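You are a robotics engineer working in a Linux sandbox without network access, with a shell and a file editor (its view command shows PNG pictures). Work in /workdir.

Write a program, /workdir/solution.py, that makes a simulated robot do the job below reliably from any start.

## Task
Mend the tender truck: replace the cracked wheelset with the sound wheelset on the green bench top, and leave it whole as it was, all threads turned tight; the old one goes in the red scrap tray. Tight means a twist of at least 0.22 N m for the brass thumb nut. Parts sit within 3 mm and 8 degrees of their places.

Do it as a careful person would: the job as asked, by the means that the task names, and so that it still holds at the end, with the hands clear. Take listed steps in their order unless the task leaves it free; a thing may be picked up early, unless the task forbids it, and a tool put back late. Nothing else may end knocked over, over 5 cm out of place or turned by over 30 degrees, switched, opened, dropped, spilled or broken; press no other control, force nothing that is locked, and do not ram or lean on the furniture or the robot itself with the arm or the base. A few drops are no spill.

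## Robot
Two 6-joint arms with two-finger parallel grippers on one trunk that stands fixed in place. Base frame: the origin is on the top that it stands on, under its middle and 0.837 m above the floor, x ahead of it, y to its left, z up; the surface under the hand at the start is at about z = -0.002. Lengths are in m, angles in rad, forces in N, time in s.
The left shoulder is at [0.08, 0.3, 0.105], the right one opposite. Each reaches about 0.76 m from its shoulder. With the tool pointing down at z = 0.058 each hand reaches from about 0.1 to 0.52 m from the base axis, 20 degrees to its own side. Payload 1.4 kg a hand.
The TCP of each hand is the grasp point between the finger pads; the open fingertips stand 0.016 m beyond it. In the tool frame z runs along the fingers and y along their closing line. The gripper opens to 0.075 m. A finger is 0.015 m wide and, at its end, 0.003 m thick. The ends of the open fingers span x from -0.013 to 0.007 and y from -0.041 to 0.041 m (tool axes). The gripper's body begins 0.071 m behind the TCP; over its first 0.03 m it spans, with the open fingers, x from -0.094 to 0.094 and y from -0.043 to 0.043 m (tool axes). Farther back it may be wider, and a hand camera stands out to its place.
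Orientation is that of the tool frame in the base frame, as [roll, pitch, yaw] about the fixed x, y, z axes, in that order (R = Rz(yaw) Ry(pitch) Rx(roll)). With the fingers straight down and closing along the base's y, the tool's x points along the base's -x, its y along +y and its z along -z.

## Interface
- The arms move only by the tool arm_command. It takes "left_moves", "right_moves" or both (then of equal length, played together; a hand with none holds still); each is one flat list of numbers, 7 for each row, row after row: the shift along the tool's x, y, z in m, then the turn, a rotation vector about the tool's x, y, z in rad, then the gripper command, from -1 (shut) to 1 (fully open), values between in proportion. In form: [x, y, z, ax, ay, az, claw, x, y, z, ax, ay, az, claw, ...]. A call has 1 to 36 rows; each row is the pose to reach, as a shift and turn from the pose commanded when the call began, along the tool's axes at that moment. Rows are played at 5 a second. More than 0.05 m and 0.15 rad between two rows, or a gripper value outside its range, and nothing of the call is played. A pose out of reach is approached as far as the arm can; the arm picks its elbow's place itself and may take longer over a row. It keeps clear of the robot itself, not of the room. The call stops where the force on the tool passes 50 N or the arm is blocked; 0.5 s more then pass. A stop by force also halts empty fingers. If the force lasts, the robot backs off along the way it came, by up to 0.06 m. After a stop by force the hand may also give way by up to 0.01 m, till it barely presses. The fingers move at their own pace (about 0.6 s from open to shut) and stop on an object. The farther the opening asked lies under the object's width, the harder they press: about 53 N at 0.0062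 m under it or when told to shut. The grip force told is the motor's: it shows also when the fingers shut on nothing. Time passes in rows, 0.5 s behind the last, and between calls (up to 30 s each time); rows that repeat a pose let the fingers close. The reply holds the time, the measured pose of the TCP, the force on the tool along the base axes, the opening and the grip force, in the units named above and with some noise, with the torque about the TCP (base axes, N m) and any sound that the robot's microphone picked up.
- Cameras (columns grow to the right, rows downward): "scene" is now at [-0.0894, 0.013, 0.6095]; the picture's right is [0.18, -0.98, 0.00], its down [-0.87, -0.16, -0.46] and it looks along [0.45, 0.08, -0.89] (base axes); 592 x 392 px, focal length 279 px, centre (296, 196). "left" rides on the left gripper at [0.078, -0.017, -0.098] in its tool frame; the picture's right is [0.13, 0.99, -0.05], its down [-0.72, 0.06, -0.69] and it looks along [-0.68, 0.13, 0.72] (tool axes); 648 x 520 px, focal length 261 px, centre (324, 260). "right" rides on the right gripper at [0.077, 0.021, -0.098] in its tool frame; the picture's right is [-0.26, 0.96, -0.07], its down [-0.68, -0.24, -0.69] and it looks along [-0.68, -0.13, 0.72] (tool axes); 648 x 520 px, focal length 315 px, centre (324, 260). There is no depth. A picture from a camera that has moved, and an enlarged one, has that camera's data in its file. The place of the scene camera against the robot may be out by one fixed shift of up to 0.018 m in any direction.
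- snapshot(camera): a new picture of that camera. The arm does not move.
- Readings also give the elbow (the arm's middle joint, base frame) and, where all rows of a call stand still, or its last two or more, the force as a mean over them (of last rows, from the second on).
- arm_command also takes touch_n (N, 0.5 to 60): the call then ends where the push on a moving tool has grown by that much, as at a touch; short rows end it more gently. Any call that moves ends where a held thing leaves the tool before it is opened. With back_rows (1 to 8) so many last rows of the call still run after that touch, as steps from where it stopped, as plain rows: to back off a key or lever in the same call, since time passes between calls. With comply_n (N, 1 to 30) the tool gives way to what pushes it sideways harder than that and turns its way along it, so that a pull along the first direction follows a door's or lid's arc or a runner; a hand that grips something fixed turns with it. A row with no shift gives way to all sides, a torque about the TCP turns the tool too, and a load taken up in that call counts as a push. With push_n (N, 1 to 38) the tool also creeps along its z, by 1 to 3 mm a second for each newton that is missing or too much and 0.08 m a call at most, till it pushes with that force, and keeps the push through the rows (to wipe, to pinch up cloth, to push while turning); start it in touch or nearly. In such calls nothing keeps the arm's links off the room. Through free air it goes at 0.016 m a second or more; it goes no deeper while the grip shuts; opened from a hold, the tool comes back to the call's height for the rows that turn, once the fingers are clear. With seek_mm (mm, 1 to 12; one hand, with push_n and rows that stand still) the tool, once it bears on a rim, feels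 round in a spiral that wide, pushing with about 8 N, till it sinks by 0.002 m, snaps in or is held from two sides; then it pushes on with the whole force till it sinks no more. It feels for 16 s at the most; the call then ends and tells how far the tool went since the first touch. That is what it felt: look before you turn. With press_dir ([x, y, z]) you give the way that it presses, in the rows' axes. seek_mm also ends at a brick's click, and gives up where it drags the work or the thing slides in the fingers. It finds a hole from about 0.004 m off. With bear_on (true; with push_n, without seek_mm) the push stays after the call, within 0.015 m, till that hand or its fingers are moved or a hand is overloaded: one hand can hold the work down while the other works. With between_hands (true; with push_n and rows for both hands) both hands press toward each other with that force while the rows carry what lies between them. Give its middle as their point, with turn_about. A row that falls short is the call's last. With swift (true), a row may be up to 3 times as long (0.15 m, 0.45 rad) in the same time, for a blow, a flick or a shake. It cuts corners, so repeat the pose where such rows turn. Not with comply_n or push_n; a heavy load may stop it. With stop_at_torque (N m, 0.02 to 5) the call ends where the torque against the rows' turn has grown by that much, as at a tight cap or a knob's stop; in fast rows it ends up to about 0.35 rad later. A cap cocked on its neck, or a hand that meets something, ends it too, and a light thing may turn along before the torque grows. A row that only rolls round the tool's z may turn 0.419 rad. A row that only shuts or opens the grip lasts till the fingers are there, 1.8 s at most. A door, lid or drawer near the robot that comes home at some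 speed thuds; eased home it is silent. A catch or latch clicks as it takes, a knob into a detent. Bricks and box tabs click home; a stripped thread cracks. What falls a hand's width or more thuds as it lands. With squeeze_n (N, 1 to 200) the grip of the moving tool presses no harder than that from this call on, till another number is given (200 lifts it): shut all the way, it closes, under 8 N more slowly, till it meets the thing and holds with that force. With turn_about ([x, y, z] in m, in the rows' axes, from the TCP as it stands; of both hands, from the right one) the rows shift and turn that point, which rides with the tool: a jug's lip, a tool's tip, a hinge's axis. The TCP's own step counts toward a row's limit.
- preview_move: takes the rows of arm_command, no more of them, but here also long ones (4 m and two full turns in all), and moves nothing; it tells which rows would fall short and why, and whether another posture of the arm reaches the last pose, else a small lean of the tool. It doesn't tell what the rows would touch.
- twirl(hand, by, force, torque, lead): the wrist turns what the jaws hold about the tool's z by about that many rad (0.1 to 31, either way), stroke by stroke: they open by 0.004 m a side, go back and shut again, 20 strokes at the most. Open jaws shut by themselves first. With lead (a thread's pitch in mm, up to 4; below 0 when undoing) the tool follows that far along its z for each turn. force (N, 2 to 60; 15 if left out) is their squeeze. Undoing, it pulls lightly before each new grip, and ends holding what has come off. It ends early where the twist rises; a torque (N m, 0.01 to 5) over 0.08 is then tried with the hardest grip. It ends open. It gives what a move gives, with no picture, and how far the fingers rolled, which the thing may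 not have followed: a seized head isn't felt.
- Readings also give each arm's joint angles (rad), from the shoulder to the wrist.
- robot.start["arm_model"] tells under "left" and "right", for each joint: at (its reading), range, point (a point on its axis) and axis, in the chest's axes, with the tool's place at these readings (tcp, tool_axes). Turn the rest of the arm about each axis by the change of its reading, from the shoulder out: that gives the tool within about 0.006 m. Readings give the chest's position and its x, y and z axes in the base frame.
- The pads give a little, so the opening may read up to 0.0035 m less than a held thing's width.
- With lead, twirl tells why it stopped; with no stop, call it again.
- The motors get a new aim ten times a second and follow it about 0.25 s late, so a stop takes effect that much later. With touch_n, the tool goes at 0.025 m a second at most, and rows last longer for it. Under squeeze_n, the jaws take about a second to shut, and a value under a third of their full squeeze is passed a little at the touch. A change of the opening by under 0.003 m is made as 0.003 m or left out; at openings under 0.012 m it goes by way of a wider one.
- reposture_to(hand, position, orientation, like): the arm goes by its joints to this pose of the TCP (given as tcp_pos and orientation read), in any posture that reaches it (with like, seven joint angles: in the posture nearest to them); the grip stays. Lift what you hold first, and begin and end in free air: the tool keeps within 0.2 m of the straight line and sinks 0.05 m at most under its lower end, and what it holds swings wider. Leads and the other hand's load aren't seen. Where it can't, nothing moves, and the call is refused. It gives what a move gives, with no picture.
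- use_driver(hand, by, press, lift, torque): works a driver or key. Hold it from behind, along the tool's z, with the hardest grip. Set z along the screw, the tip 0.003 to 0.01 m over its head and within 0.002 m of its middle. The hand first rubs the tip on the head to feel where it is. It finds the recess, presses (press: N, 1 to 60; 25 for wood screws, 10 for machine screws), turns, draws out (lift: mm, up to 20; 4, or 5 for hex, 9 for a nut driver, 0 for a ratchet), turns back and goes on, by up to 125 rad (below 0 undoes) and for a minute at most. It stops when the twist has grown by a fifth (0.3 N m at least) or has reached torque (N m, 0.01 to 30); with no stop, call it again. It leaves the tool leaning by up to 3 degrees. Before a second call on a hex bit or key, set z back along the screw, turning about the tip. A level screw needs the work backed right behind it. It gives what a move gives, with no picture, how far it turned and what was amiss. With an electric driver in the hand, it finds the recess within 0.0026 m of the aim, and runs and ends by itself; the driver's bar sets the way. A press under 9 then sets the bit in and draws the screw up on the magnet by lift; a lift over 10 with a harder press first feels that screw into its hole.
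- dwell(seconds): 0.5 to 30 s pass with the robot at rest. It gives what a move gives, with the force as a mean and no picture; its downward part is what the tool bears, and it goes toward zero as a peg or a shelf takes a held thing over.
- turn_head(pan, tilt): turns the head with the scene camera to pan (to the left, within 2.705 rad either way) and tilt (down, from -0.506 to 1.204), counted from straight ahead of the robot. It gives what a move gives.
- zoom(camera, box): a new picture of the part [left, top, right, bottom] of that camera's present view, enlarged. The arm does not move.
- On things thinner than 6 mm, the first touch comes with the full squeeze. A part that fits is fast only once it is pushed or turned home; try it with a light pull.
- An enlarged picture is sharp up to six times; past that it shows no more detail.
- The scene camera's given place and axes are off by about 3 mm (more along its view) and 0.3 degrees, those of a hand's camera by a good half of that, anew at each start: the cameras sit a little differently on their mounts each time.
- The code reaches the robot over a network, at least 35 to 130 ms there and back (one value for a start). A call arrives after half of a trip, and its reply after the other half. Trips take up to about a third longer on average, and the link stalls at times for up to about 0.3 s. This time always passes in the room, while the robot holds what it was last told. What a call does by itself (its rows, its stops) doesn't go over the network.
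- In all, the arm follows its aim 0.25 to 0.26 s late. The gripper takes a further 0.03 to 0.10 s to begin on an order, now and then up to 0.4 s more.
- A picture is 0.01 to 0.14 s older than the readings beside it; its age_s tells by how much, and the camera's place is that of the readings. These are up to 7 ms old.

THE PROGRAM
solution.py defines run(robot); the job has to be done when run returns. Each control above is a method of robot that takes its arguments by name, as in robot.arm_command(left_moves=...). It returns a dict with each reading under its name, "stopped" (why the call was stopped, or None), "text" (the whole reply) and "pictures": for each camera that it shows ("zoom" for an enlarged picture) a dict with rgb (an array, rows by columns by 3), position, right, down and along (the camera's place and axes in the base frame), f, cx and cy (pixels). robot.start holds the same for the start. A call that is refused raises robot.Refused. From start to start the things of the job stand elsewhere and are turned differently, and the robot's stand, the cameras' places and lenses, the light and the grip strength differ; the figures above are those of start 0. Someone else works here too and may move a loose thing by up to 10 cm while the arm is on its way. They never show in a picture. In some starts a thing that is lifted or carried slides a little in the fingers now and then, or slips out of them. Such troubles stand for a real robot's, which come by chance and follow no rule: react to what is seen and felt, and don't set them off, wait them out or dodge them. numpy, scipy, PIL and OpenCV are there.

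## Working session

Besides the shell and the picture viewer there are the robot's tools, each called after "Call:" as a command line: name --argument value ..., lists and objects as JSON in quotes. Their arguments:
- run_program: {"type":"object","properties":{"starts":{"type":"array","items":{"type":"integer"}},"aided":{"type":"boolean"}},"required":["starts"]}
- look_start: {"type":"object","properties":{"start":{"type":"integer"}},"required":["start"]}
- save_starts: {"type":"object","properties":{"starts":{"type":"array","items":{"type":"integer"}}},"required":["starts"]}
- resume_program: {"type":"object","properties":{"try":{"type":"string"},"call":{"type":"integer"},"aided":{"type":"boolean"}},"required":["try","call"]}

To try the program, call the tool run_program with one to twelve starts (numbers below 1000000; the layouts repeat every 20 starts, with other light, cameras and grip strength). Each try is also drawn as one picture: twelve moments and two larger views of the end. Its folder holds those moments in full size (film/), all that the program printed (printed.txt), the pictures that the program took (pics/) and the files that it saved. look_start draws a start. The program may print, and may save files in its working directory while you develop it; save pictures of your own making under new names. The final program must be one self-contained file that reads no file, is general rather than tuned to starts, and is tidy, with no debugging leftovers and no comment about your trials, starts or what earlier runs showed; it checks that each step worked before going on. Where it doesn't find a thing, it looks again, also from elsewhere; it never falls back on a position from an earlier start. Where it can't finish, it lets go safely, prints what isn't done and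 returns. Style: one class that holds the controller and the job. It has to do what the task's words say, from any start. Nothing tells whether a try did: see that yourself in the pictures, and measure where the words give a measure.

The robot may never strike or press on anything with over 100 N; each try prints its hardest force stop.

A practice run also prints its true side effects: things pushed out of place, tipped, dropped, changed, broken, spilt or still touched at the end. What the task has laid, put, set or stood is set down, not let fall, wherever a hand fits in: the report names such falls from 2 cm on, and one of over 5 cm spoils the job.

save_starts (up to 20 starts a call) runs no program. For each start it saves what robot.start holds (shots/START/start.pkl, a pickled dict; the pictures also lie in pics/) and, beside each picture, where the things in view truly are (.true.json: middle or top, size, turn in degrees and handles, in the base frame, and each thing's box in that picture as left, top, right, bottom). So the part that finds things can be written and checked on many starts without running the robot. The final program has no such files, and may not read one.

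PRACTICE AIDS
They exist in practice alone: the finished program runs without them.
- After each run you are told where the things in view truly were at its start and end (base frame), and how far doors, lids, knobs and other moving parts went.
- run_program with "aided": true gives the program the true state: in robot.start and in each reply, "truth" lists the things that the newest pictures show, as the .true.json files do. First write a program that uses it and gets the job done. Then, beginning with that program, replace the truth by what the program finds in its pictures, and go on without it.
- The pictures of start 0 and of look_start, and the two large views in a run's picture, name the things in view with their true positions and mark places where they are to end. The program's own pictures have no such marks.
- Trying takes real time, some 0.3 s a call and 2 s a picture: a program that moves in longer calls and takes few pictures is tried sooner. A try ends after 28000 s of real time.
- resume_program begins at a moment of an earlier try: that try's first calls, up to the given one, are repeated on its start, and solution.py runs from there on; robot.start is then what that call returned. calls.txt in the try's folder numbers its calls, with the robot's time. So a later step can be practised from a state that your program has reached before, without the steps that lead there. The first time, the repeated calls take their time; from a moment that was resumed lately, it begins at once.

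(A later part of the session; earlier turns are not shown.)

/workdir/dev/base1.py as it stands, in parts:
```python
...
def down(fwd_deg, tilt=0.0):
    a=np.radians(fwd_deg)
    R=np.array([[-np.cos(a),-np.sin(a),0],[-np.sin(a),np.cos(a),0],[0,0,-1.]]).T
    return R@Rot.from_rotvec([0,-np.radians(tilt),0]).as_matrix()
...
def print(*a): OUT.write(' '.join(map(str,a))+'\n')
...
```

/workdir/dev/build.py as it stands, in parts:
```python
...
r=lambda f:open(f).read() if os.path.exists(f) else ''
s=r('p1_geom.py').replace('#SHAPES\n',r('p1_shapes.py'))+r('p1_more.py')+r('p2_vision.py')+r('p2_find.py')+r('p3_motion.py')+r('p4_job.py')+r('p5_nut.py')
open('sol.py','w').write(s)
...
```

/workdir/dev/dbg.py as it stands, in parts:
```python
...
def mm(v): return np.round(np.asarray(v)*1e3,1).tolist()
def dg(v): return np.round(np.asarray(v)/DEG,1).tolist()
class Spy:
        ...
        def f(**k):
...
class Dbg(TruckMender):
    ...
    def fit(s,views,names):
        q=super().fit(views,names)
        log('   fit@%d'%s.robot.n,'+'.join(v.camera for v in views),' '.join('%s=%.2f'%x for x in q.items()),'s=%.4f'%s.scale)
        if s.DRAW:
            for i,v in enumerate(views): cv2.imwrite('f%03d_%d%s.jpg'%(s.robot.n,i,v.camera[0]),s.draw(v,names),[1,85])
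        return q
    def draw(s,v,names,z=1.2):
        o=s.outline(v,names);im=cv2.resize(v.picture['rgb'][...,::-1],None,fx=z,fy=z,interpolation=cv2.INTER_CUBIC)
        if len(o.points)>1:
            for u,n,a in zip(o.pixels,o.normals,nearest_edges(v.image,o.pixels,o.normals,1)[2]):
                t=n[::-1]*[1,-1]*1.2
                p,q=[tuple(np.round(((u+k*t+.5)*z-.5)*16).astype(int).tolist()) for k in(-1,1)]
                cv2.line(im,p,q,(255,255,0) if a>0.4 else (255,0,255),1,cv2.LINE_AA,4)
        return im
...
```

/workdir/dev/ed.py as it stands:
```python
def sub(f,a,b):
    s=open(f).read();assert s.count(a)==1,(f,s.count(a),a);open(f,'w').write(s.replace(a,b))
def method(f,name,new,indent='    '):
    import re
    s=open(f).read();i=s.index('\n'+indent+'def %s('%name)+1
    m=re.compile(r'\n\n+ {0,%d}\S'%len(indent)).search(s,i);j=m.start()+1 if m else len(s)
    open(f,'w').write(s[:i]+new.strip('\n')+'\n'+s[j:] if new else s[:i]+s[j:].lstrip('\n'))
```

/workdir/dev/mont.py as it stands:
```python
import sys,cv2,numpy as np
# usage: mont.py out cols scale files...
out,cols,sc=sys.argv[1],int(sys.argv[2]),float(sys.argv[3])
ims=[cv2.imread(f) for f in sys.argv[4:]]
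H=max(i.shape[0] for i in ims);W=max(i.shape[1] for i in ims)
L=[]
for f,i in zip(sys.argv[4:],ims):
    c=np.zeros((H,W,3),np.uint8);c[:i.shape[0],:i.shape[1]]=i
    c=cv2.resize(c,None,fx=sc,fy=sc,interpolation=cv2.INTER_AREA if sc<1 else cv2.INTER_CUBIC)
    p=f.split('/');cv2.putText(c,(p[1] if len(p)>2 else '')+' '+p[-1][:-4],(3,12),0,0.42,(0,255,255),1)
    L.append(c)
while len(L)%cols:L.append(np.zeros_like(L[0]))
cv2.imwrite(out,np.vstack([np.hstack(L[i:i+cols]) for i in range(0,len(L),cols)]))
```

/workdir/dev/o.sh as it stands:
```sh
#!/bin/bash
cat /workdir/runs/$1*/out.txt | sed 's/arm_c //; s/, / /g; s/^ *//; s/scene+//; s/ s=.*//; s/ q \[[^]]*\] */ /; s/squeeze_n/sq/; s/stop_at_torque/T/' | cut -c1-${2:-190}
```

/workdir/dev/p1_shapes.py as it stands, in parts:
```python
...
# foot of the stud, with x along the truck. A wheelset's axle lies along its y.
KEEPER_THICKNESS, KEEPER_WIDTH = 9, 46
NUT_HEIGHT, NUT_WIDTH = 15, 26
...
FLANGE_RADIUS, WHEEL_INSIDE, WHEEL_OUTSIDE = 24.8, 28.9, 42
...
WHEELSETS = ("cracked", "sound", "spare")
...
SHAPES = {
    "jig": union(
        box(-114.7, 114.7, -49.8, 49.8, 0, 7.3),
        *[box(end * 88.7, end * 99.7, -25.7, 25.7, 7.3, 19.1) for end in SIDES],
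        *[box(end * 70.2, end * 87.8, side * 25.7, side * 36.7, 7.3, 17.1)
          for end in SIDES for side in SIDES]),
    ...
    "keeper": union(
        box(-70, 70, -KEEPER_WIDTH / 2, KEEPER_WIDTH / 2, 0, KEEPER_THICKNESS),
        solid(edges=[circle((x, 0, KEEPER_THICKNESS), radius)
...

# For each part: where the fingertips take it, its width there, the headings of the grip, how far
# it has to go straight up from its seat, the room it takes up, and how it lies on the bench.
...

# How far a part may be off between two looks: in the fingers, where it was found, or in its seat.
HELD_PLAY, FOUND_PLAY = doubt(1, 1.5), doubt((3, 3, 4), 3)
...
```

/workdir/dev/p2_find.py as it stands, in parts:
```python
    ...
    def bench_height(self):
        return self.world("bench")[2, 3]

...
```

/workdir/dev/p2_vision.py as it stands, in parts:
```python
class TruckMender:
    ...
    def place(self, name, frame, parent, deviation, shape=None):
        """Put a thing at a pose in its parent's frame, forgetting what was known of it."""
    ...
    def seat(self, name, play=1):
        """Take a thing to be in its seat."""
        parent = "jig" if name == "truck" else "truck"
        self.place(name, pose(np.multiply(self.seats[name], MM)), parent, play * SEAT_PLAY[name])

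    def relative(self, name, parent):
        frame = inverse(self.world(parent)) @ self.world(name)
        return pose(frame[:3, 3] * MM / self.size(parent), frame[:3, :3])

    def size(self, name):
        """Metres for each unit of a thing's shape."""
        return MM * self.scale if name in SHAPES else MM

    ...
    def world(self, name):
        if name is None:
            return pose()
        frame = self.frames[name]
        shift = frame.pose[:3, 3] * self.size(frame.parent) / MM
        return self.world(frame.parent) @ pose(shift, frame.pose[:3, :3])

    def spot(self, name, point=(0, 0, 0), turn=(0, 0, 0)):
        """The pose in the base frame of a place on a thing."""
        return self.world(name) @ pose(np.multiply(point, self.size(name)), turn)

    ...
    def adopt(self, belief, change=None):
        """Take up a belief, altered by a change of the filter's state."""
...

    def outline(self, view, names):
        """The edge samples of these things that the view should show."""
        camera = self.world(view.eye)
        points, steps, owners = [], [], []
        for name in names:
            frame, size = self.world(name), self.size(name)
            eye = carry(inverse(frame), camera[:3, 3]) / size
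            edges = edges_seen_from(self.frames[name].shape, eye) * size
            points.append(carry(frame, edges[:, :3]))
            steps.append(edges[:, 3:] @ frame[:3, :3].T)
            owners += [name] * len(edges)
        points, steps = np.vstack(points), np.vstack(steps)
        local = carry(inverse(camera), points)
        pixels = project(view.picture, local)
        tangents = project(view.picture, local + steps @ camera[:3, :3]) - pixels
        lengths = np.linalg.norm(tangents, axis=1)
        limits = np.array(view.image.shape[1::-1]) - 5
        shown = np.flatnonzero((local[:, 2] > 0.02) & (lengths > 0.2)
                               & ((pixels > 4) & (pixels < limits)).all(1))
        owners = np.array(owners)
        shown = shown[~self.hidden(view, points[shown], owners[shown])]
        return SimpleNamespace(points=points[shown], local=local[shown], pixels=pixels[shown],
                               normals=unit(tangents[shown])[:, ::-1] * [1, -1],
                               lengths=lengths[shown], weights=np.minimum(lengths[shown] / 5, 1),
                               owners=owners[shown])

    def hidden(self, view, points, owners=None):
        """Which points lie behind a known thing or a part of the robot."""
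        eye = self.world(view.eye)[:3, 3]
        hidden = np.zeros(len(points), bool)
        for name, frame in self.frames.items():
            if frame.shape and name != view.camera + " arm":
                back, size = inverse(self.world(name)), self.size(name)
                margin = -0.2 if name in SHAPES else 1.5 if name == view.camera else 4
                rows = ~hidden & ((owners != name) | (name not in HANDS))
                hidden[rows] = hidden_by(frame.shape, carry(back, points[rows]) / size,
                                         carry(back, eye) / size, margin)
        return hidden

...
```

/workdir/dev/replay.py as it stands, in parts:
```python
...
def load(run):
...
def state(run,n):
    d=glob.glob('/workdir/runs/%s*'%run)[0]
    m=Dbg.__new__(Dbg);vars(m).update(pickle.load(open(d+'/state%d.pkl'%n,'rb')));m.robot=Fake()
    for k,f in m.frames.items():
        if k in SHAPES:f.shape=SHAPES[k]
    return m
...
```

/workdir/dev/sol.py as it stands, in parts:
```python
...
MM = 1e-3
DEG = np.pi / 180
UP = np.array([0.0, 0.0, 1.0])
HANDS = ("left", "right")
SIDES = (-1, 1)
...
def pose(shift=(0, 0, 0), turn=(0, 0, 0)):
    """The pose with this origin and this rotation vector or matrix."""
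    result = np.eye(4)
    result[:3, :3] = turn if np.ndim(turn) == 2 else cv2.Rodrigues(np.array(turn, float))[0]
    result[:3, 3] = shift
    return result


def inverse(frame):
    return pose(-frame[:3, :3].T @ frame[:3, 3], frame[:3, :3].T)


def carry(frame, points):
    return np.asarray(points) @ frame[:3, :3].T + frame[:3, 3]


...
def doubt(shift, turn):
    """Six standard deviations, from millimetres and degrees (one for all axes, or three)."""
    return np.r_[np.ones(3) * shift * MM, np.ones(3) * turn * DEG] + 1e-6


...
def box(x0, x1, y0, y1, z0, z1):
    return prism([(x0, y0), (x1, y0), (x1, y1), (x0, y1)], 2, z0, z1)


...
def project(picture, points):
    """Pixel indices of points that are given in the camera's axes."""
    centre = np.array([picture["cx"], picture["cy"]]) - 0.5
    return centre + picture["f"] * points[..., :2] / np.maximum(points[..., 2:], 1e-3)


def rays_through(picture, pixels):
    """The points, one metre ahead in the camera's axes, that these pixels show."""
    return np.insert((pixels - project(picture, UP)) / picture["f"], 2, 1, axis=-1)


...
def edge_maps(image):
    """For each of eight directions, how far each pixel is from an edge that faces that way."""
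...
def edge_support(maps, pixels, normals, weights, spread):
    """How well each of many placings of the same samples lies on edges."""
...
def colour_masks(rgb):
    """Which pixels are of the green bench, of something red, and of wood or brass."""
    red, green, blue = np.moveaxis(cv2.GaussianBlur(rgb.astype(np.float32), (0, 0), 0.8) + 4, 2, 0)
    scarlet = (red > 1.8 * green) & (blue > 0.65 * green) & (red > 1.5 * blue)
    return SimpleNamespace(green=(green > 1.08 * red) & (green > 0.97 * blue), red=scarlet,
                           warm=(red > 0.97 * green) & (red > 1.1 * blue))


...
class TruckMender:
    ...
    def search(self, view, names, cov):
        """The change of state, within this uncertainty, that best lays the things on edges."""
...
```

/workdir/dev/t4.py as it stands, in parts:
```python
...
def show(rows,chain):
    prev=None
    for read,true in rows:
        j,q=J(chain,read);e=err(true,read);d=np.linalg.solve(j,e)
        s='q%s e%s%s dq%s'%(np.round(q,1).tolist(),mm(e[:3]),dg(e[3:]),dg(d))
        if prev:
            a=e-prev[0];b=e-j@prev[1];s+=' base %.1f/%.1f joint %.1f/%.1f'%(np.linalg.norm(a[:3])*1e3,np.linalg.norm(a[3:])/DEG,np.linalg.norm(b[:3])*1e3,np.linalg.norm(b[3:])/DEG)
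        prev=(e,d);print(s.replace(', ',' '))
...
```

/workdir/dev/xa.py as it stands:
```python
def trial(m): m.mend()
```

```bash
cd /workdir/dev; python3 sm.py 017; for s in 8 9 16; do ./o.sh 017_start$s 330 | grep -B4 "left the tool" | head -5; done
```

```text
start2 |und@22 |nut>be@131 |kee>be@161 |cra>tr@195 |spa>tr@230 |kee>tr@269 |nut>tr@304 TROUBLE@322(nut is not where it was) ->right |nut>tr@322 slide@327[-1.6,2.3,0.8,-0.0,-2.7,0.0] TROUBLE@327(nut is not where it was) ->right |nut>tr@327 slide@332[0.9,1.3,0.7,-0.3,-1.1,0.0] TROUBLE@332(nut is not where it was) ->right |nut>tr@332 slide@337[1.9,1.1,0.8,-1.4,0.8,-0.1] TROUBLE@337(nut is not where it was) ->right |nut>tr@337 slide@342[-7.8,6.2,-5.2,6.0,0.5,0.1] TROUBLE@342(nut is not where it was) ->right |nut>tr@342 TROUBLE@347(nut is not where it was) ->right |nut>tr@347 slide@352[-1.0,2.9,1.1,-0.8,0.0,0.0] TROUBLE@352(nut is not where it was) ->right |nut>tr@352 slide@357[3.3,-10.8,-1.7,-3.1,3.9,0.1] TROUBLE@357(nut is not where it was) ->right FAIL@357 RuntimeError: there is no getting on with the nut real 732 s
start6 |und@22 |nut>be@134 |kee>be@165 slide@186[0.3,0.1,3.1,0.8,0.6,-0.2] |cra>tr@195 |spa>tr@229 |kee>tr@261 |nut>tr@296 |tig@325 real 876 s
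start7 |und@22 |nut>be@137 |kee>be@167 |cra>tr@197 |spa>tr@230 |kee>tr@271 slide@292[0.1,0.1,4.0,0.8,0.0,-0.2] |nut>tr@315 |tig@344 real 810 s
start8 |und@22 |nut>be@147 |kee>be@177 |cra>tr@208 |spa>tr@240 |kee>tr@296 LEFT@314 TROUBLE@314(keeper has slipped out of the) FAIL@316 LookupError: the keeper has slipped out of the fingers FAIL@316 RuntimeError: the keeper is nowhere to be seen real 660 s
start9 |und@23 |nut>be@138 |kee>be@168 |cra>tr@198 |spa>tr@231 |kee>tr@266 LEFT@284 TROUBLE@284(keeper has slipped out of the) FAIL@286 LookupError: the keeper has slipped out of the fingers FAIL@286 RuntimeError: the keeper is nowhere to be seen real 621 s
start10 |und@22 |nut>be@143 |kee>be@173 |cra>tr@204 |spa>tr@239 |kee>tr@268 |nut>tr@303 |tig@338 real 837 s
start12 |und@22 |nut>be@149 |kee>be@179 |cra>tr@209 |spa>tr@246 |kee>tr@281 |nut>tr@322 |tig@360 real 994 s
start13 |und@22 |nut>be@135 |kee>be@165 |cra>tr@195 |spa>tr@229 |kee>tr@268 |nut>tr@303 |tig@338 real 900 s
start14 |und@22 |nut>be@152 |kee>be@183 |cra>tr@213 |spa>tr@249 |kee>tr@284 |nut>tr@319 |tig@354 real 874 s
start15 |und@22 |nut>be@121 |kee>be@151 |cra>tr@183 |spa>tr@217 |kee>tr@255 REACH@266 MEET@266 REACH@269 MEET@269 REACH@272 MEET@272 TROUBLE@275(fingers missed the keeper) ->None |kee>tr@278 REACH@289 MEET@289 REACH@292 MEET@292 REACH@295 MEET@295 |nut>tr@334 |tig@384 real 872 s
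start16 |und@22 |nut>be@125 |kee>be@155 LEFT@176 TROUBLE@176(keeper has slipped out of the) FAIL@178 LookupError: the keeper has slipped out of the fingers FAIL@178 RuntimeError: the keeper is nowhere to be seen real 430 s
start18 |und@22 |nut>be@137 |kee>be@168 |cra>tr@199 |spa>tr@230 |kee>tr@266 |nut>tr@304 TROUBLE@309(nut is not where it was) ->None |nut>tr@312 |tig@344 real 949 s
311 446s l n9 aim[138.1 132.2 42.8]  at [138.3 132.7 39.8] F [0.2 -0.4 -1.1] Tz -0.02 gap 44.5 51.0 
fit@313 left keeper=0.97
keeper in left [-0.0 0.1 18.3] [0.4 0.1 -0.1] hand err [-5.6 -15.0 -2.6] [-2.5 -3.3 -0.7]
keeper in truck [-55.1 -161.1 -33.0] [-0.4 0.2 -30.2] | true [0.132 0.118 0.025] -114.0 0 err [0.6 0.3 -1.1]
314 448s l n16 aim[301.9 96.0 102.8]  at [176.7 122.4 67.3] F [-1.2 0.0 -1.1] Tz 0.03 gap 0.0 39.4 stopped in row 6 (left hand): the held thing left the tool; the commanded pose is now the measured one ['stopped in row 6 (left hand): the held thing left the tool; the commanded pose is now the measured one']
281 404s l n9 aim[122.9 -29.7 48.0]  at [124.1 -28.9 43.4] F [-1.5 4.0 -1.7] Tz 0.01 gap 46.3 57.5 
fit@283 left keeper=0.81
keeper in left [0.2 -0.2 21.8] [0.3 -0.1 -0.1] hand err [-1.5 -2.3 -6.3] [0.0 -0.7 -0.5]
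keeper in truck [24.8 -178.3 -38.5] [-0.4 0.3 0.4] | true [0.122 -0.032 0.019] -88.0 0 err [0.4 0.4 1.6]
284 409s l n19 aim[306.6 2.1 114.5]  at [306.1 1.9 116.0] F [-2.1 1.9 -0.5] Tz 0.08 gap 0.0 0.1 stopped in row 19 (left hand): the held thing left the tool; the commanded pose is now the measured one ['stopped in row 19 (left hand): the held thing left the tool; the commanded pose is now the measured one']
173 271s r n7 aim[288.3 -50.7 101.6]  at [288.3 -51.0 97.4] F [0.7 0.3 -0.6] Tz 0.0 gap 47.7 58.7 
fit@175 right jig=0.93 truck=0.69 keeper=0.95 cracked=0.73 sound=0.78
keeper in right [0.6 -0.2 17.7] [0.2 -0.1 -179.8] hand err [-3.1 4.3 -4.2] [1.3 -1.0 -2.2]
keeper in truck [0.1 -0.1 21.6] [-0.4 -0.3 0.1] | true [0.283 -0.047 0.083] -86.0 0 err [2.3 -0.2 -2.8]
176 274s r n21 aim[363.1 -273.6 29.5]  at [313.7 -126.3 105.5] F [1.9 2.5 0.2] Tz -0.07 gap 0.0 45.6 stopped in row 7 (right hand): the held thing left the tool; the commanded pose is now the measured one ['stopped in row 7 (right hand): the held thing left the tool; the commanded pose is now the measured one']
```

```bash
cd /workdir/dev; cat > sl.py <<'E'
import sys,glob,re,numpy as np
for d in sorted(glob.glob('/workdir/runs/%s*'%sys.argv[1]),key=lambda d:int(d.split('start')[-1])):
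    L=open(d+'/out.txt').read().split('\n');out=[d.split('_')[-1]];force=0;seq=[];name=None
    for l in L+['0 gap 0 0']:
        w=l.split()
        if w and w[0].isdigit():
            m=re.search(r'gap ([\d.]+) ([\d.]+)',l)
            if m:
                force=float(m[2])
                if force<5 and seq:
                    a=np.array(seq);out.append('%s z%.0f..%.0f xy%.0f r%.0f F%.0f |'%(name[:3],a[0,2],a[-1,2],np.ptp(a[:,:2],axis=0).max(),np.ptp(np.unwrap(a[:,3:],period=360,axis=0),axis=0).max(),F));seq=[]
                F=force
        elif len(w)>3 and w[1]=='in' and w[2] in('left','right') and force>5:
            seq.append([float(x) for x in re.findall(r'-?[\d.]+',l.split('hand')[0])]);name=w[0]
    print(' '.join(out))
E
python3 sl.py 016; python3 sl.py 017
```

```text
start0 nut z20..20 xy0 r1 F53 | kee z19..19 xy0 r0 F53 | cra z28..28 xy0 r1 F53 | spa z28..27 xy0 r0 F53 | kee z18..18 xy0 r1 F53 | nut z20..21 xy1 r1 F53 |
start2
start3 nut z20..21 xy0 r0 F57 | kee z19..19 xy0 r0 F57 | cra z27..27 xy0 r0 F57 | spa z27..27 xy0 r1 F57 | kee z19..19 xy0 r0 F57 | nut z20..20 xy0 r0 F56 |
start4 nut z20..20 xy0 r0 F51 | kee z17..17 xy0 r1 F52 | cra z26..27 xy0 r0 F51 | spa z27..26 xy0 r1 F51 | kee z18..18 xy0 r1 F51 | nut z20..20 xy1 r1 F51 |
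start5 nut z20..20 xy0 r0 F58 | kee z18..18 xy0 r0 F58 | cra z27..28 xy0 r0 F58 | spa z28..27 xy0 r1 F58 | kee z20..20 xy0 r1 F58 | nut z20..20 xy0 r0 F58 |
start6
start7
start8 nut z19..19 xy0 r0 F51 | kee z18..18 xy0 r0 F39 |
start9 nut z20..20 xy0 r0 F59 | kee z18..18 xy0 r0 F46 |
start10
start11 nut z20..21 xy0 r0 F51 | kee z18..19 xy0 r0 F50 | cra z28..28 xy0 r0 F51 | spa z26..26 xy0 r1 F51 | kee z18..20 xy0 r1 F51 | nut z20..20 xy0 r1 F51 |
start13
start2 nut z20..20 xy0 r0 F51 | kee z18..18 xy0 r0 F51 | cra z28..27 xy0 r1 F51 | spa z28..27 xy0 r1 F51 | kee z19..19 xy0 r1 F51 | nut z20..17 xy13 r6 F51 |
start6 nut z20..20 xy0 r0 F54 | kee z18..21 xy0 r1 F53 | cra z27..27 xy0 r0 F54 | spa z27..26 xy0 r1 F54 | kee z18..18 xy0 r1 F54 | nut z20..21 xy0 r0 F54 |
start7 nut z19..20 xy0 r0 F50 | kee z17..17 xy0 r0 F50 | cra z26..26 xy0 r0 F50 | spa z27..26 xy0 r1 F50 | kee z18..22 xy0 r2 F50 | nut z20..20 xy0 r0 F50 |
start8 nut z19..20 xy0 r0 F51 | kee z18..17 xy0 r0 F51 | cra z26..26 xy0 r0 F51 | spa z27..27 xy0 r2 F51 | kee z18..18 xy0 r0 F39 |
start9 nut z20..21 xy0 r0 F59 | kee z18..18 xy0 r0 F59 | cra z27..26 xy0 r0 F60 | spa z27..26 xy0 r1 F59 | kee z22..22 xy0 r0 F58 |
start10 nut z20..20 xy0 r0 F52 | kee z19..19 xy0 r0 F53 | cra z28..28 xy0 r1 F53 | spa z28..28 xy0 r0 F52 | kee z19..19 xy0 r0 F53 | nut z20..19 xy1 r1 F53 |
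start12 nut z19..19 xy0 r0 F51 | kee z18..18 xy0 r0 F51 | cra z27..27 xy0 r1 F51 | spa z28..28 xy0 r0 F51 | kee z18..18 xy0 r0 F51 | nut z19..19 xy1 r0 F51 |
start13 nut z20..20 xy0 r0 F58 | kee z18..18 xy0 r0 F58 | cra z28..28 xy0 r0 F58 | spa z28..27 xy0 r2 F58 | kee z18..19 xy0 r0 F58 | nut z20..20 xy1 r1 F58 |
start14 nut z20..20 xy0 r0 F52 | kee z19..19 xy0 r0 F52 | cra z27..27 xy0 r0 F52 | spa z27..27 xy0 r0 F52 | kee z18..18 xy0 r0 F52 | nut z20..20 xy0 r1 F53 |
start15 nut z20..20 xy0 r0 F53 | kee z19..19 xy0 r0 F52 | cra z27..28 xy0 r0 F52 | spa z26..26 xy0 r0 F52 | kee z19..19 xy0 r1 F52 | nut z19..18 xy1 r0 F52 |
start16 nut z20..20 xy0 r0 F59 | kee z18..18 xy0 r0 F46 |
start18 nut z20..21 xy0 r0 F57 | kee z18..18 xy0 r0 F56 | cra z28..28 xy0 r0 F57 | spa z28..27 xy1 r1 F57 | kee z20..20 xy0 r0 F57 | nut z20..21 xy1 r1 F57 |
```

```bash
cd /workdir/dev; ./o.sh 017_start2 170 | awk '/^31[4-9] /{p=1} p' | head -24; ./o.sh 017_start15 420 | grep -E "^(266|269) |PLAN keeper"; ./o.sh 017_start18 170| grep -B5 -A7 TROUBLE; cd ../runs; python3 ../dev/mont.py ../dev/a.png 3 0.8 017_start2/f322_0s.jpg 017_start2/f322_1r.jpg 017_start18/f309_1*.jpg  017_start8/f316_0s.jpg 017_start9/f286_0s.jpg 017_start16/f178_0s.jpg; ls 017_start8/f3[1-3]* 017_start9/f2[89]*
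```

```text
315 469s r n10 aim[209.2 -37.9 23.4]  at [209.8 -38.6 22.2] F [0.0 0.0 0.2] Tz -0.01 gap 40.7 0.1 
fit@317 right nut=0.73
nut in right [1.1 -0.2 19.8] [-0.2 -0.1 28.5] hand err [0.7 9.8 -4.5] [2.5 -1.4 4.2]
nut in truck [-10.3 -120.9 -55.3] [-0.1 0.2 150.0] | true [0.207 -0.027 0.006] 40.0 0 err [3.4 -2.5 -0.4]
318 470s r n1 aim[209.2 -37.9 23.4] {'sq': 200} at [209.5 -38.5 22.3] F [-0.1 -0.4 0.0] Tz -0.03 gap 25.3 51.2 
319 472s r n4 aim[209.2 -37.9 33.6]  at [209.9 -39.4 29.2] F [-0.4 -1.8 -1.9] Tz -0.03 gap 25.3 51.1 
fit@321 right nut=0.80
nut in right [0.5 -0.1 20.2] [-0.1 0.1 90.0] hand err [0.7 9.8 -4.5] [2.5 -1.4 4.2]
nut in truck [-10.3 -120.9 -49.3] [-0.6 -0.1 88.5] | true [0.207 -0.028 0.013] 40.0 0 err [3.4 -1.5 -1.1]
322 476s r n14 aim[335.1 -47.0 111.5]  at [335.1 -46.5 110.8] F [-1.7 -1.5 -2.0] Tz 0.01 gap 25.3 51.1 
fit@324 right jig=0.83 truck=0.66 nut=0.42 keeper=0.94 sound=0.75 spare=0.76
fit@324 right jig=0.83 truck=0.68 nut=0.17 keeper=0.96 sound=0.76 spare=0.76
nut in right [0.1 -0.1 20.2] [0.0 0.1 90.0] hand err [-1.0 8.5 -2.5] [1.8 -1.8 4.5]
nut in truck [0.6 -0.6 31.6] [0.9 -0.2 30.4] | true [0.333 -0.039 0.096] -18.0 2 err [1.6 0.9 -0.2]
TROUBLE LookupError: the nut is not where it was
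SAVED 324
REGAINED right
nut in truck [0.6 -0.6 31.6] [0.9 -0.2 30.4] | true [0.333 -0.039 0.096] -18.0 2 err [1.6 0.9 -0.2]
STEP nut truck
325 485s r n26 aim[268.8 -326.5 183.4]  at [267.5 -326.1 181.4] F [-2.4 -0.8 -3.4] Tz 0.01 gap 25.3 51.1 
PLAN nut truck right tips [-0.1 0.1 4.2] head 90.0 tilt 0.1 goal [335.5 -37.5 71.3] -58.7 0.0s
327 491s r n26 aim[336.4 -45.9 109.3]  at [338.2 -46.9 108.4] F [3.2 3.0 1.2] Tz 0.01 gap 25.3 51.1 
fit@329 right jig=0.77 truck=0.59 nut=0.64 keeper=0.52 sound=0.58 spare=0.54
fit@329 right jig=0.82 truck=0.72 nut=0.26 keeper=0.94 sound=0.75 spare=0.75
PLAN keeper bench left tips [0.0 0.0 1.9] head 0.0 tilt 0.0 goal [135.0 -90.0 -4.3] -60.6 0.1s
PLAN keeper truck left tips [0.0 0.0 1.9] head 0.0 tilt 0.0 goal [246.3 22.4 48.8] -90.6 0.1s
266 374s l n12 aim[130.0 -197.0 19.5]  at [134.2 -167.7 35.5] F [-0.2 -2.3 0.6] Tz 0.0 gap 59.1 0.1 ['left hand out of reach approached as far as the arm can: row 1 (row 1: the arm would meet the other arm; short by 0.004 m and 0.017 rad)']
269 375s l n12 aim[128.3 -199.8 17.6]  at [133.9 -167.7 35.2] F [-0.3 -0.5 -0.6] Tz -0.02 gap 59.1 0.0 ["left hand out of reach approached as far as the arm can: row 1 (row 1: the arm would meet the robot's body; short by 0.009 m and 0.017 rad)"]
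PLAN keeper truck right tips [0.0 0.0 1.9] head -180.0 tilt 0.0 goal [246.1 22.4 49.1] -90.6 0.1s
309 460s l n26 aim[227.3 25.6 59.2]  at [228.7 26.4 63.1] F [0.3 -0.4 1.1] Tz 0.01 gap 42.2 0.1 
fit@311 left nut=0.28
fit@311 left nut=0.30
nut in left [-43.1 -1.2 63.9] [-6.8 7.3 -65.7] hand err [-25.6 27.2 -10.6] [-1.0 -1.9 -0.7]
nut in truck [-13.7 -107.1 -55.4] [-0.1 0.2 89.9] | true [0.251 -0.045 0.006] 1.0 0 err [-23.3 51.9 -1.4]
TROUBLE LookupError: the nut is not where it was
SAVED 311
312 466s l n24 aim[293.3 290.7 191.4]  at [293.0 289.6 190.9] F [-0.9 -1.3 -1.3] Tz 0.0 gap 42.2 0.1 
fit@313 scene nut=0.09
fit@315 scene nut=0.90
REGAINED None
nut in truck [37.0 -89.6 -55.5] [-0.1 0.1 83.5] | true [0.251 -0.045 0.006] 1.0 0 err [1.5 -0.0 -1.5]
STEP nut truck
017_start8/f313_0s.jpg
017_start8/f313_1l.jpg
017_start8/f317_0s.jpg
017_start8/f319_0s.jpg
017_start8/f320_0s.jpg
017_start8/f321_0s.jpg
017_start8/f322_0s.jpg
017_start8/f323_0s.jpg
017_start8/f324_0s.jpg
017_start8/f325_0s.jpg
017_start8/f326_0s.jpg
017_start8/f327_0s.jpg
017_start8/f328_0s.jpg
017_start8/f329_0s.jpg
017_start8/f330_0s.jpg
017_start9/f283_0s.jpg
017_start9/f283_1l.jpg
017_start9/f287_0s.jpg
017_start9/f289_0s.jpg
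017_start9/f290_0s.jpg
017_start9/f291_0s.jpg
017_start9/f292_0s.jpg
017_start9/f293_0s.jpg
017_start9/f294_0s.jpg
017_start9/f295_0s.jpg
017_start9/f296_0s.jpg
017_start9/f297_0s.jpg
017_start9/f298_0s.jpg
017_start9/f299_0s.jpg[ WARN:0@0.009] global loadsave.cpp:275 findDecoder imread_('017_start2/f322_0s.jpg'): can't open/read file: check file path/integrity
[ WARN:0@0.009] global loadsave.cpp:275 findDecoder imread_('017_start2/f322_1r.jpg'): can't open/read file: check file path/integrity
[ WARN:0@0.009] global loadsave.cpp:275 findDecoder imread_('017_start18/f309_1*.jpg'): can't open/read file: check file path/integrity
[ WARN:0@0.009] global loadsave.cpp:275 findDecoder imread_('017_start8/f316_0s.jpg'): can't open/read file: check file path/integrity
[ WARN:0@0.009] global loadsave.cpp:275 findDecoder imread_('017_start9/f286_0s.jpg'): can't open/read file: check file path/integrity
[ WARN:0@0.009] global loadsave.cpp:275 findDecoder imread_('017_start16/f178_0s.jpg'): can't open/read file: check file path/integrity
Traceback (most recent call last):
  File "/workdir/runs/../dev/mont.py", line 5, in <module>
    H=max(i.shape[0] for i in ims);W=max(i.shape[1] for i in ims)
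  File "/workdir/runs/../dev/mont.py", line 5, in <genexpr>
    H=max(i.shape[0] for i in ims);W=max(i.shape[1] for i in ims)
          ^^^^^^^
AttributeError: 'NoneType' object has no attribute 'shape'
```

```bash
cd /workdir/dev; ./o.sh 017_start15 150 | awk '/^25[6-9] /{p=1} p' | grep -v "in truck"| head -14; cd ../runs; python3 ../dev/mont.py ../dev/a.png 3 0.8 017_start2/f324_0s.jpg 017_start2/f324_1r.jpg 017_start15/f262_1*.jpg  017_start8/f319_0s.jpg 017_start9/f287_0s.jpg 017_start16/f179_0s.jpg
```

```text
258 361s r n23 aim[262.4 -308.9 182.0]  at [262.2 -309.3 179.4] F [0.4 0.9 -1.7] Tz -0.04 gap 27.0 0.1 
PLAN keeper truck left tips [0.0 0.0 1.9] head 0.0 tilt 0.0 goal [246.3 22.4 48.8] -90.6 0.1s
260 369s l n35 aim[139.9 -93.3 56.9]  at [138.3 -91.3 60.3] F [0.8 -6.0 1.3] Tz -0.01 gap 59.1 0.1 
fit@262 left keeper=0.41
fit@262 left keeper=0.78
keeper in left [-65.3 -43.5 52.1] [1.3 -5.9 1.0] hand err [6.0 17.5 -4.7] [2.5 3.0 4.6]
263 372s l n7 aim[132.6 -163.9 38.2]  at [134.0 -161.7 39.6] F [-0.9 9.8 -2.0] Tz -0.03 gap 59.1 0.1 
fit@265 left keeper=0.10
fit@265 left keeper=0.85
keeper in left [-28.9 -20.8 37.2] [0.2 -0.4 -0.4] hand err [8.2 17.7 -5.2] [2.9 3.2 4.5]
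266 374s l n12 aim[130.0 -197.0 19.5]  at [134.2 -167.7 35.5] F [-0.2 -2.3 0.6] Tz 0.0 gap 59.1 0.1 ['left hand out of reach approached as far as the 
fit@268 left keeper=0.86
keeper in left [-24.0 -17.9 33.3] [0.1 0.2 -0.4] hand err [6.6 17.5 -5.8] [3.1 3.2 4.4]
269 375s l n12 aim[128.3 -199.8 17.6]  at [133.9 -167.7 35.2] F [-0.3 -0.5 -0.6] Tz -0.02 gap 59.1 0.0 ["left hand out of reach approached as far as t
```

View /workdir/dev/a.png

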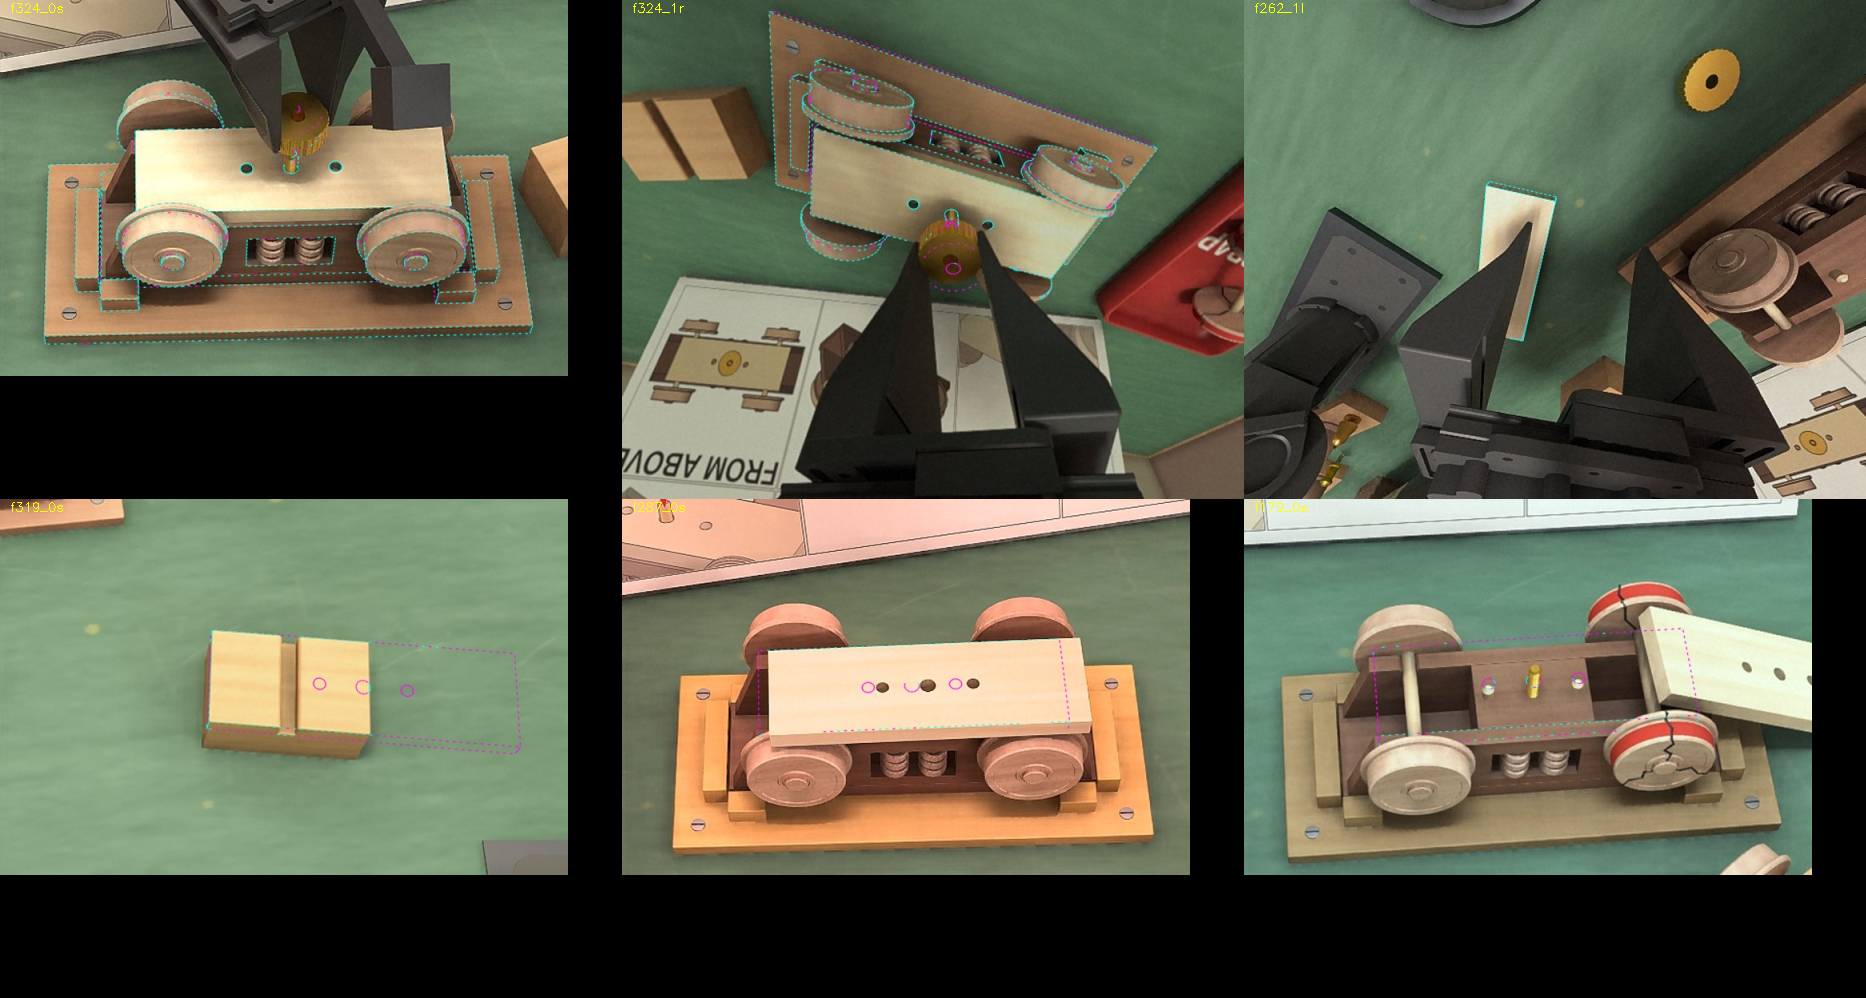

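```bash
cd /workdir/dev
python3 - <<'E'
from ed import *
s=open('p1_shapes.py').read()
i=s.index('# For each part: where');j=s.index('# How far a part may be off')
s=s[:i]+'''def fingertips(gap):
    """Points of the fingertips and of the room that they sweep in closing."""
    return np.array([(x, side * (gap / MM / 2 + y), z) for x, z in ((7, 16), (0, 16), (-8, 16), (-13, 8))
                     for y in (-4, 3) for side in SIDES]) * MM


def holds(points, turn=(0, 0, 0), step=180):
    """Places on a part for the fingertips; the fingers come down their z and close along their y."""
    return [pose(point, np.multiply(turn, DEG)) @ pose(turn=heading * DEG * UP)
            for point in points for heading in range(0, 360, step)]


# For each part: its holds, its widths along its axes there, the turns with which it fits its seat,
# how far it has to go straight up from there, the room it takes up, and how surely it is laid down.
WHEELSET_HANDLING = SimpleNamespace(
    holds=[*holds([(0, -35.5, 11), (0, 35.5, 11)]),
           *holds([(0, -26, 0)], (90, 0, 0), 30), *holds([(0, 26, 0)], (-90, 0, 0), 30)],
    widths=(2 * FLANGE_RADIUS, 13, 2 * FLANGE_RADIUS), turns=(0, 180), lift=12,
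    spine=[(0, -32, 0), (0, 32, 0)], play=doubt((2, 2, 2.5), (1, 0, 3)))
HANDLING = {
    "nut": SimpleNamespace(
        holds=[*holds([(0, 0, 3.5)], step=30), *holds([(0, 0, 12)], (180, 0, 0), 30),
               *holds([(-5, 0, 9)], (0, 90, 0))],
        widths=(NUT_WIDTH, NUT_WIDTH, NUT_HEIGHT), turns=range(0, 360, 30), lift=7,
        spine=[(0, 0, 0)], play=doubt((2, 2, 0.5), (0.3, 0.3, 0))),
    "keeper": SimpleNamespace(
        holds=[hold for x in (0, -20, 20, -40, 40) for hold in (
            *holds([(x, 0, 2)]), *holds([(x, -9, 4.5)], (90, 0, 0)), *holds([(x, 9, 4.5)], (-90, 0, 0)))],
        widths=(KEEPER_LENGTH, KEEPER_WIDTH, KEEPER_THICKNESS), turns=[0], lift=22,
        spine=[(-52, 0, 0), (0, 0, 0), (52, 0, 0)], play=doubt((2, 2, 0.5), (0.3, 0.3, 2))),
    **dict.fromkeys(WHEELSETS, WHEELSET_HANDLING),
}

'''+s[j:]
s=s.replace('KEEPER_THICKNESS, KEEPER_WIDTH = 9, 46','KEEPER_LENGTH, KEEPER_WIDTH, KEEPER_THICKNESS = 140, 46, 9')
s=s.replace('box(-70, 70, -KEEPER_WIDTH','box(-KEEPER_LENGTH / 2, KEEPER_LENGTH / 2, -KEEPER_WIDTH')
open('p1_shapes.py','w').write(s)

sub('p2_vision.py','''    def outline(self, view, names):
        """The edge samples of these things that the view should show."""''','''    def outline(self, view, names, alone=False):
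        """The edge samples of these things that the view should show, with the rest or alone."""''')
sub('p2_vision.py','owners[shown])]','owners[shown], names if alone else None)]')
sub('p2_vision.py','''owners=None):
        """Which points lie behind a known thing or a part of the robot."""''','''owners=None, names=None):
        """Which points lie behind the known things and the robot's parts, or behind those named."""''')
sub('p2_vision.py','''        for name, frame in self.frames.items():
            if frame.shape and''','''        for name in names or self.frames:
            frame = self.frames[name]
            if frame.shape and''')
sub('p2_vision.py','''    def relative(''','''    def unsettle(self, name, play):
        """Allow for a thing having shifted a little since it was last seen."""
        frame = self.frames[name]
        if frame.parent in ("jig", "truck"):
            self.seat(name, play)
        elif name in HANDLING:
            loose = FOUND_PLAY if frame.parent is None else HANDLING[name].play
            self.place(name, frame.pose, frame.parent, play * (HELD_PLAY if frame.parent in HANDS else loose))

    def resting(self, name, frame):
        """The pose of a part, turned like this frame, with its lowest point at height zero."""
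        return pose(-(SHAPES[name].edges[:, :3] @ frame[2, :3]).min() * self.size(name) * UP, frame[:3, :3])

    def relative(''')
method('p2_find.py','hunt','''
    def guesses(self, name, view, middle, tumbled):
        """Poses near a point at which a part would explain many edges, the best first."""
        maps, camera = edge_maps(view.image), self.world(view.eye)
        centres = np.float32(5 * np.argwhere(~colour_masks(view.image).green[::5, ::5])[:, ::-1])
        rays = rays_through(view.picture, centres) @ camera[:3, :3].T
        guesses = []
        for heading in np.linspace(0, 2 * np.pi, 1500 if tumbled else 75, endpoint=False):
            lean = tumbled * self.random.normal(0, self.random.choice((0.15, 0.5, 1.5)), 3) * (1, 0.5, 0)
            guess = self.resting(name, pose(turn=heading * UP) @ pose(turn=lean))
            guess = pose((*middle[:2], self.bench_height() + tumbled * 0.08 * self.random.random() ** 2)) @ guess
            self.place(name, guess, None, doubt(0, 0))
            samples = self.outline(view, [name], alone=True)
            spots = camera[:3, 3] + rays * (guess - camera)[2, 3] / rays[:, 2:]
            near = np.linalg.norm(spots - guess[:3, 3], axis=1) < 0.07
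            if len(samples.points) > 12 and near.any():
                some = self.random.permutation(len(samples.points))[:90]
                template = samples.pixels[some] - project(view.picture, carry(inverse(camera), guess[:3, 3]))
                support = edge_support(maps, centres[near, None] + np.float32(template),
                                       samples.normals[some], samples.weights[some], 3)
                guesses.append((support.max(), pose(spots[near][support.argmax()], guess[:3, :3])))
        return [guess for _, guess in sorted(guesses, key=lambda g: -g[0])]

    def likeness(self, name, view):
        """Fit a part to a view, and tell how well it shows there."""
        share = self.fit([view], [name])[name]
        shown, whole = (self.outline(view, [name], alone).weights.sum() for alone in (False, True))
        return share * min(1, 1.5 * shown / max(whole, 10))

    def hunt(self, name, middle, tumbled):
        """Look for a part near a point, lying level or anyhow; tell how well the best place fits."""
        view = self.view("scene", middle, 0.28)
        play = doubt((4, 4, 8), 6) if tumbled else doubt((3, 3, 2.5), (1, 1, 3))
        before, fits = self.belief(), []
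        for guess in self.guesses(name, view, middle, tumbled)[:16 if tumbled else 3]:
            for _ in range(2):
                self.adopt(before)
                self.place(name, guess, None, play)
                share, guess = self.likeness(name, view), self.world(name)
            fits.append((share, self.belief()))
        share, belief = max(fits, key=lambda f: f[0], default=(0.0, before))
        self.adopt(belief)
        return share
''')
E
python3 build.py dbg.py xa.py
cat > t12.py <<'E'
exec(open('/workdir/dev/replay.py').read())
Dbg.DRAW=False
log=lambda *a:None
ims=[]
for run,st,calls in (('017_start9',284,(287,289,290,291,292)),('017_start16',176,(179,181,182,183,184)),('017_start8',314,(317,319))):
  T=load(run)
  for n in calls:
    m=state(run,st);v=view(m,T,n);c=m.world('scene camera');r=c[:3,:3]@rays_through(v.picture,np.array([296.,196]));mid=c[:3,3]+r*(.04-c[2,3])/r[2]
    t=time.time();q=m.hunt('keeper',mid,True);W=m.spot('keeper',(0,0,4.5))
    print(run,n,'%.2f %.0fs'%(q,time.time()-t),mm(W[:3,3]),dg(np.arccos(W[2,2])),[(t['centre'],t['tilt']) for t in m.robot.truth if 'keeper' in t['name'] and 'centre' in t])
    ims.append(m.draw(v,['keeper'],.75))
cv2.imwrite('/workdir/dev/a.png',np.vstack([np.hstack([cv2.resize(i,(444,294)) for i in ims[i:i+4]]) for i in range(0,12,4)]))
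E
OMP_NUM_THREADS=1 python3 t12.py
```

```text
017_start9 287 0.79 9s [257.3, -8.0, 81.5] 56.9 [([0.289, -0.007, 0.08], 2)]
017_start9 289 0.82 11s [404.5, 109.4, 18.9] 49.8 [([0.289, -0.007, 0.08], 2)]
017_start9 290 0.80 12s [395.8, 106.1, 29.8] 50.0 [([0.289, -0.007, 0.08], 2)]
017_start9 291 0.89 11s [404.8, -0.4, 43.9] 49.5 [([0.289, -0.007, 0.08], 2)]
017_start9 292 0.95 12s [444.0, 208.5, 75.1] 93.8 [([0.289, -0.007, 0.08], 2)]
017_start16 179 0.76 12s [256.5, -94.8, 7.5] 8.2 [([0.303, -0.167, 0.036], 28)]
017_start16 181 0.97 10s [305.8, -168.3, 32.1] 28.3 [([0.303, -0.167, 0.036], 28)]
017_start16 182 0.72 11s [142.6, -151.1, 93.5] 116.4 [([0.303, -0.167, 0.036], 28)]
017_start16 183 0.92 12s [415.5, -107.1, 21.3] 50.9 [([0.303, -0.167, 0.036], 28)]
017_start16 184 0.78 12s [464.7, 17.7, 49.0] 48.3 [([0.303, -0.167, 0.036], 28)]
017_start8 317 0.80 11s [260.8, 85.8, 26.0] 29.1 [([0.144, 0.116, 0.003], 0)]
017_start8 319 0.66 10s [135.8, -67.9, 90.8] 94.8 [([0.144, 0.116, 0.003], 0)]
```

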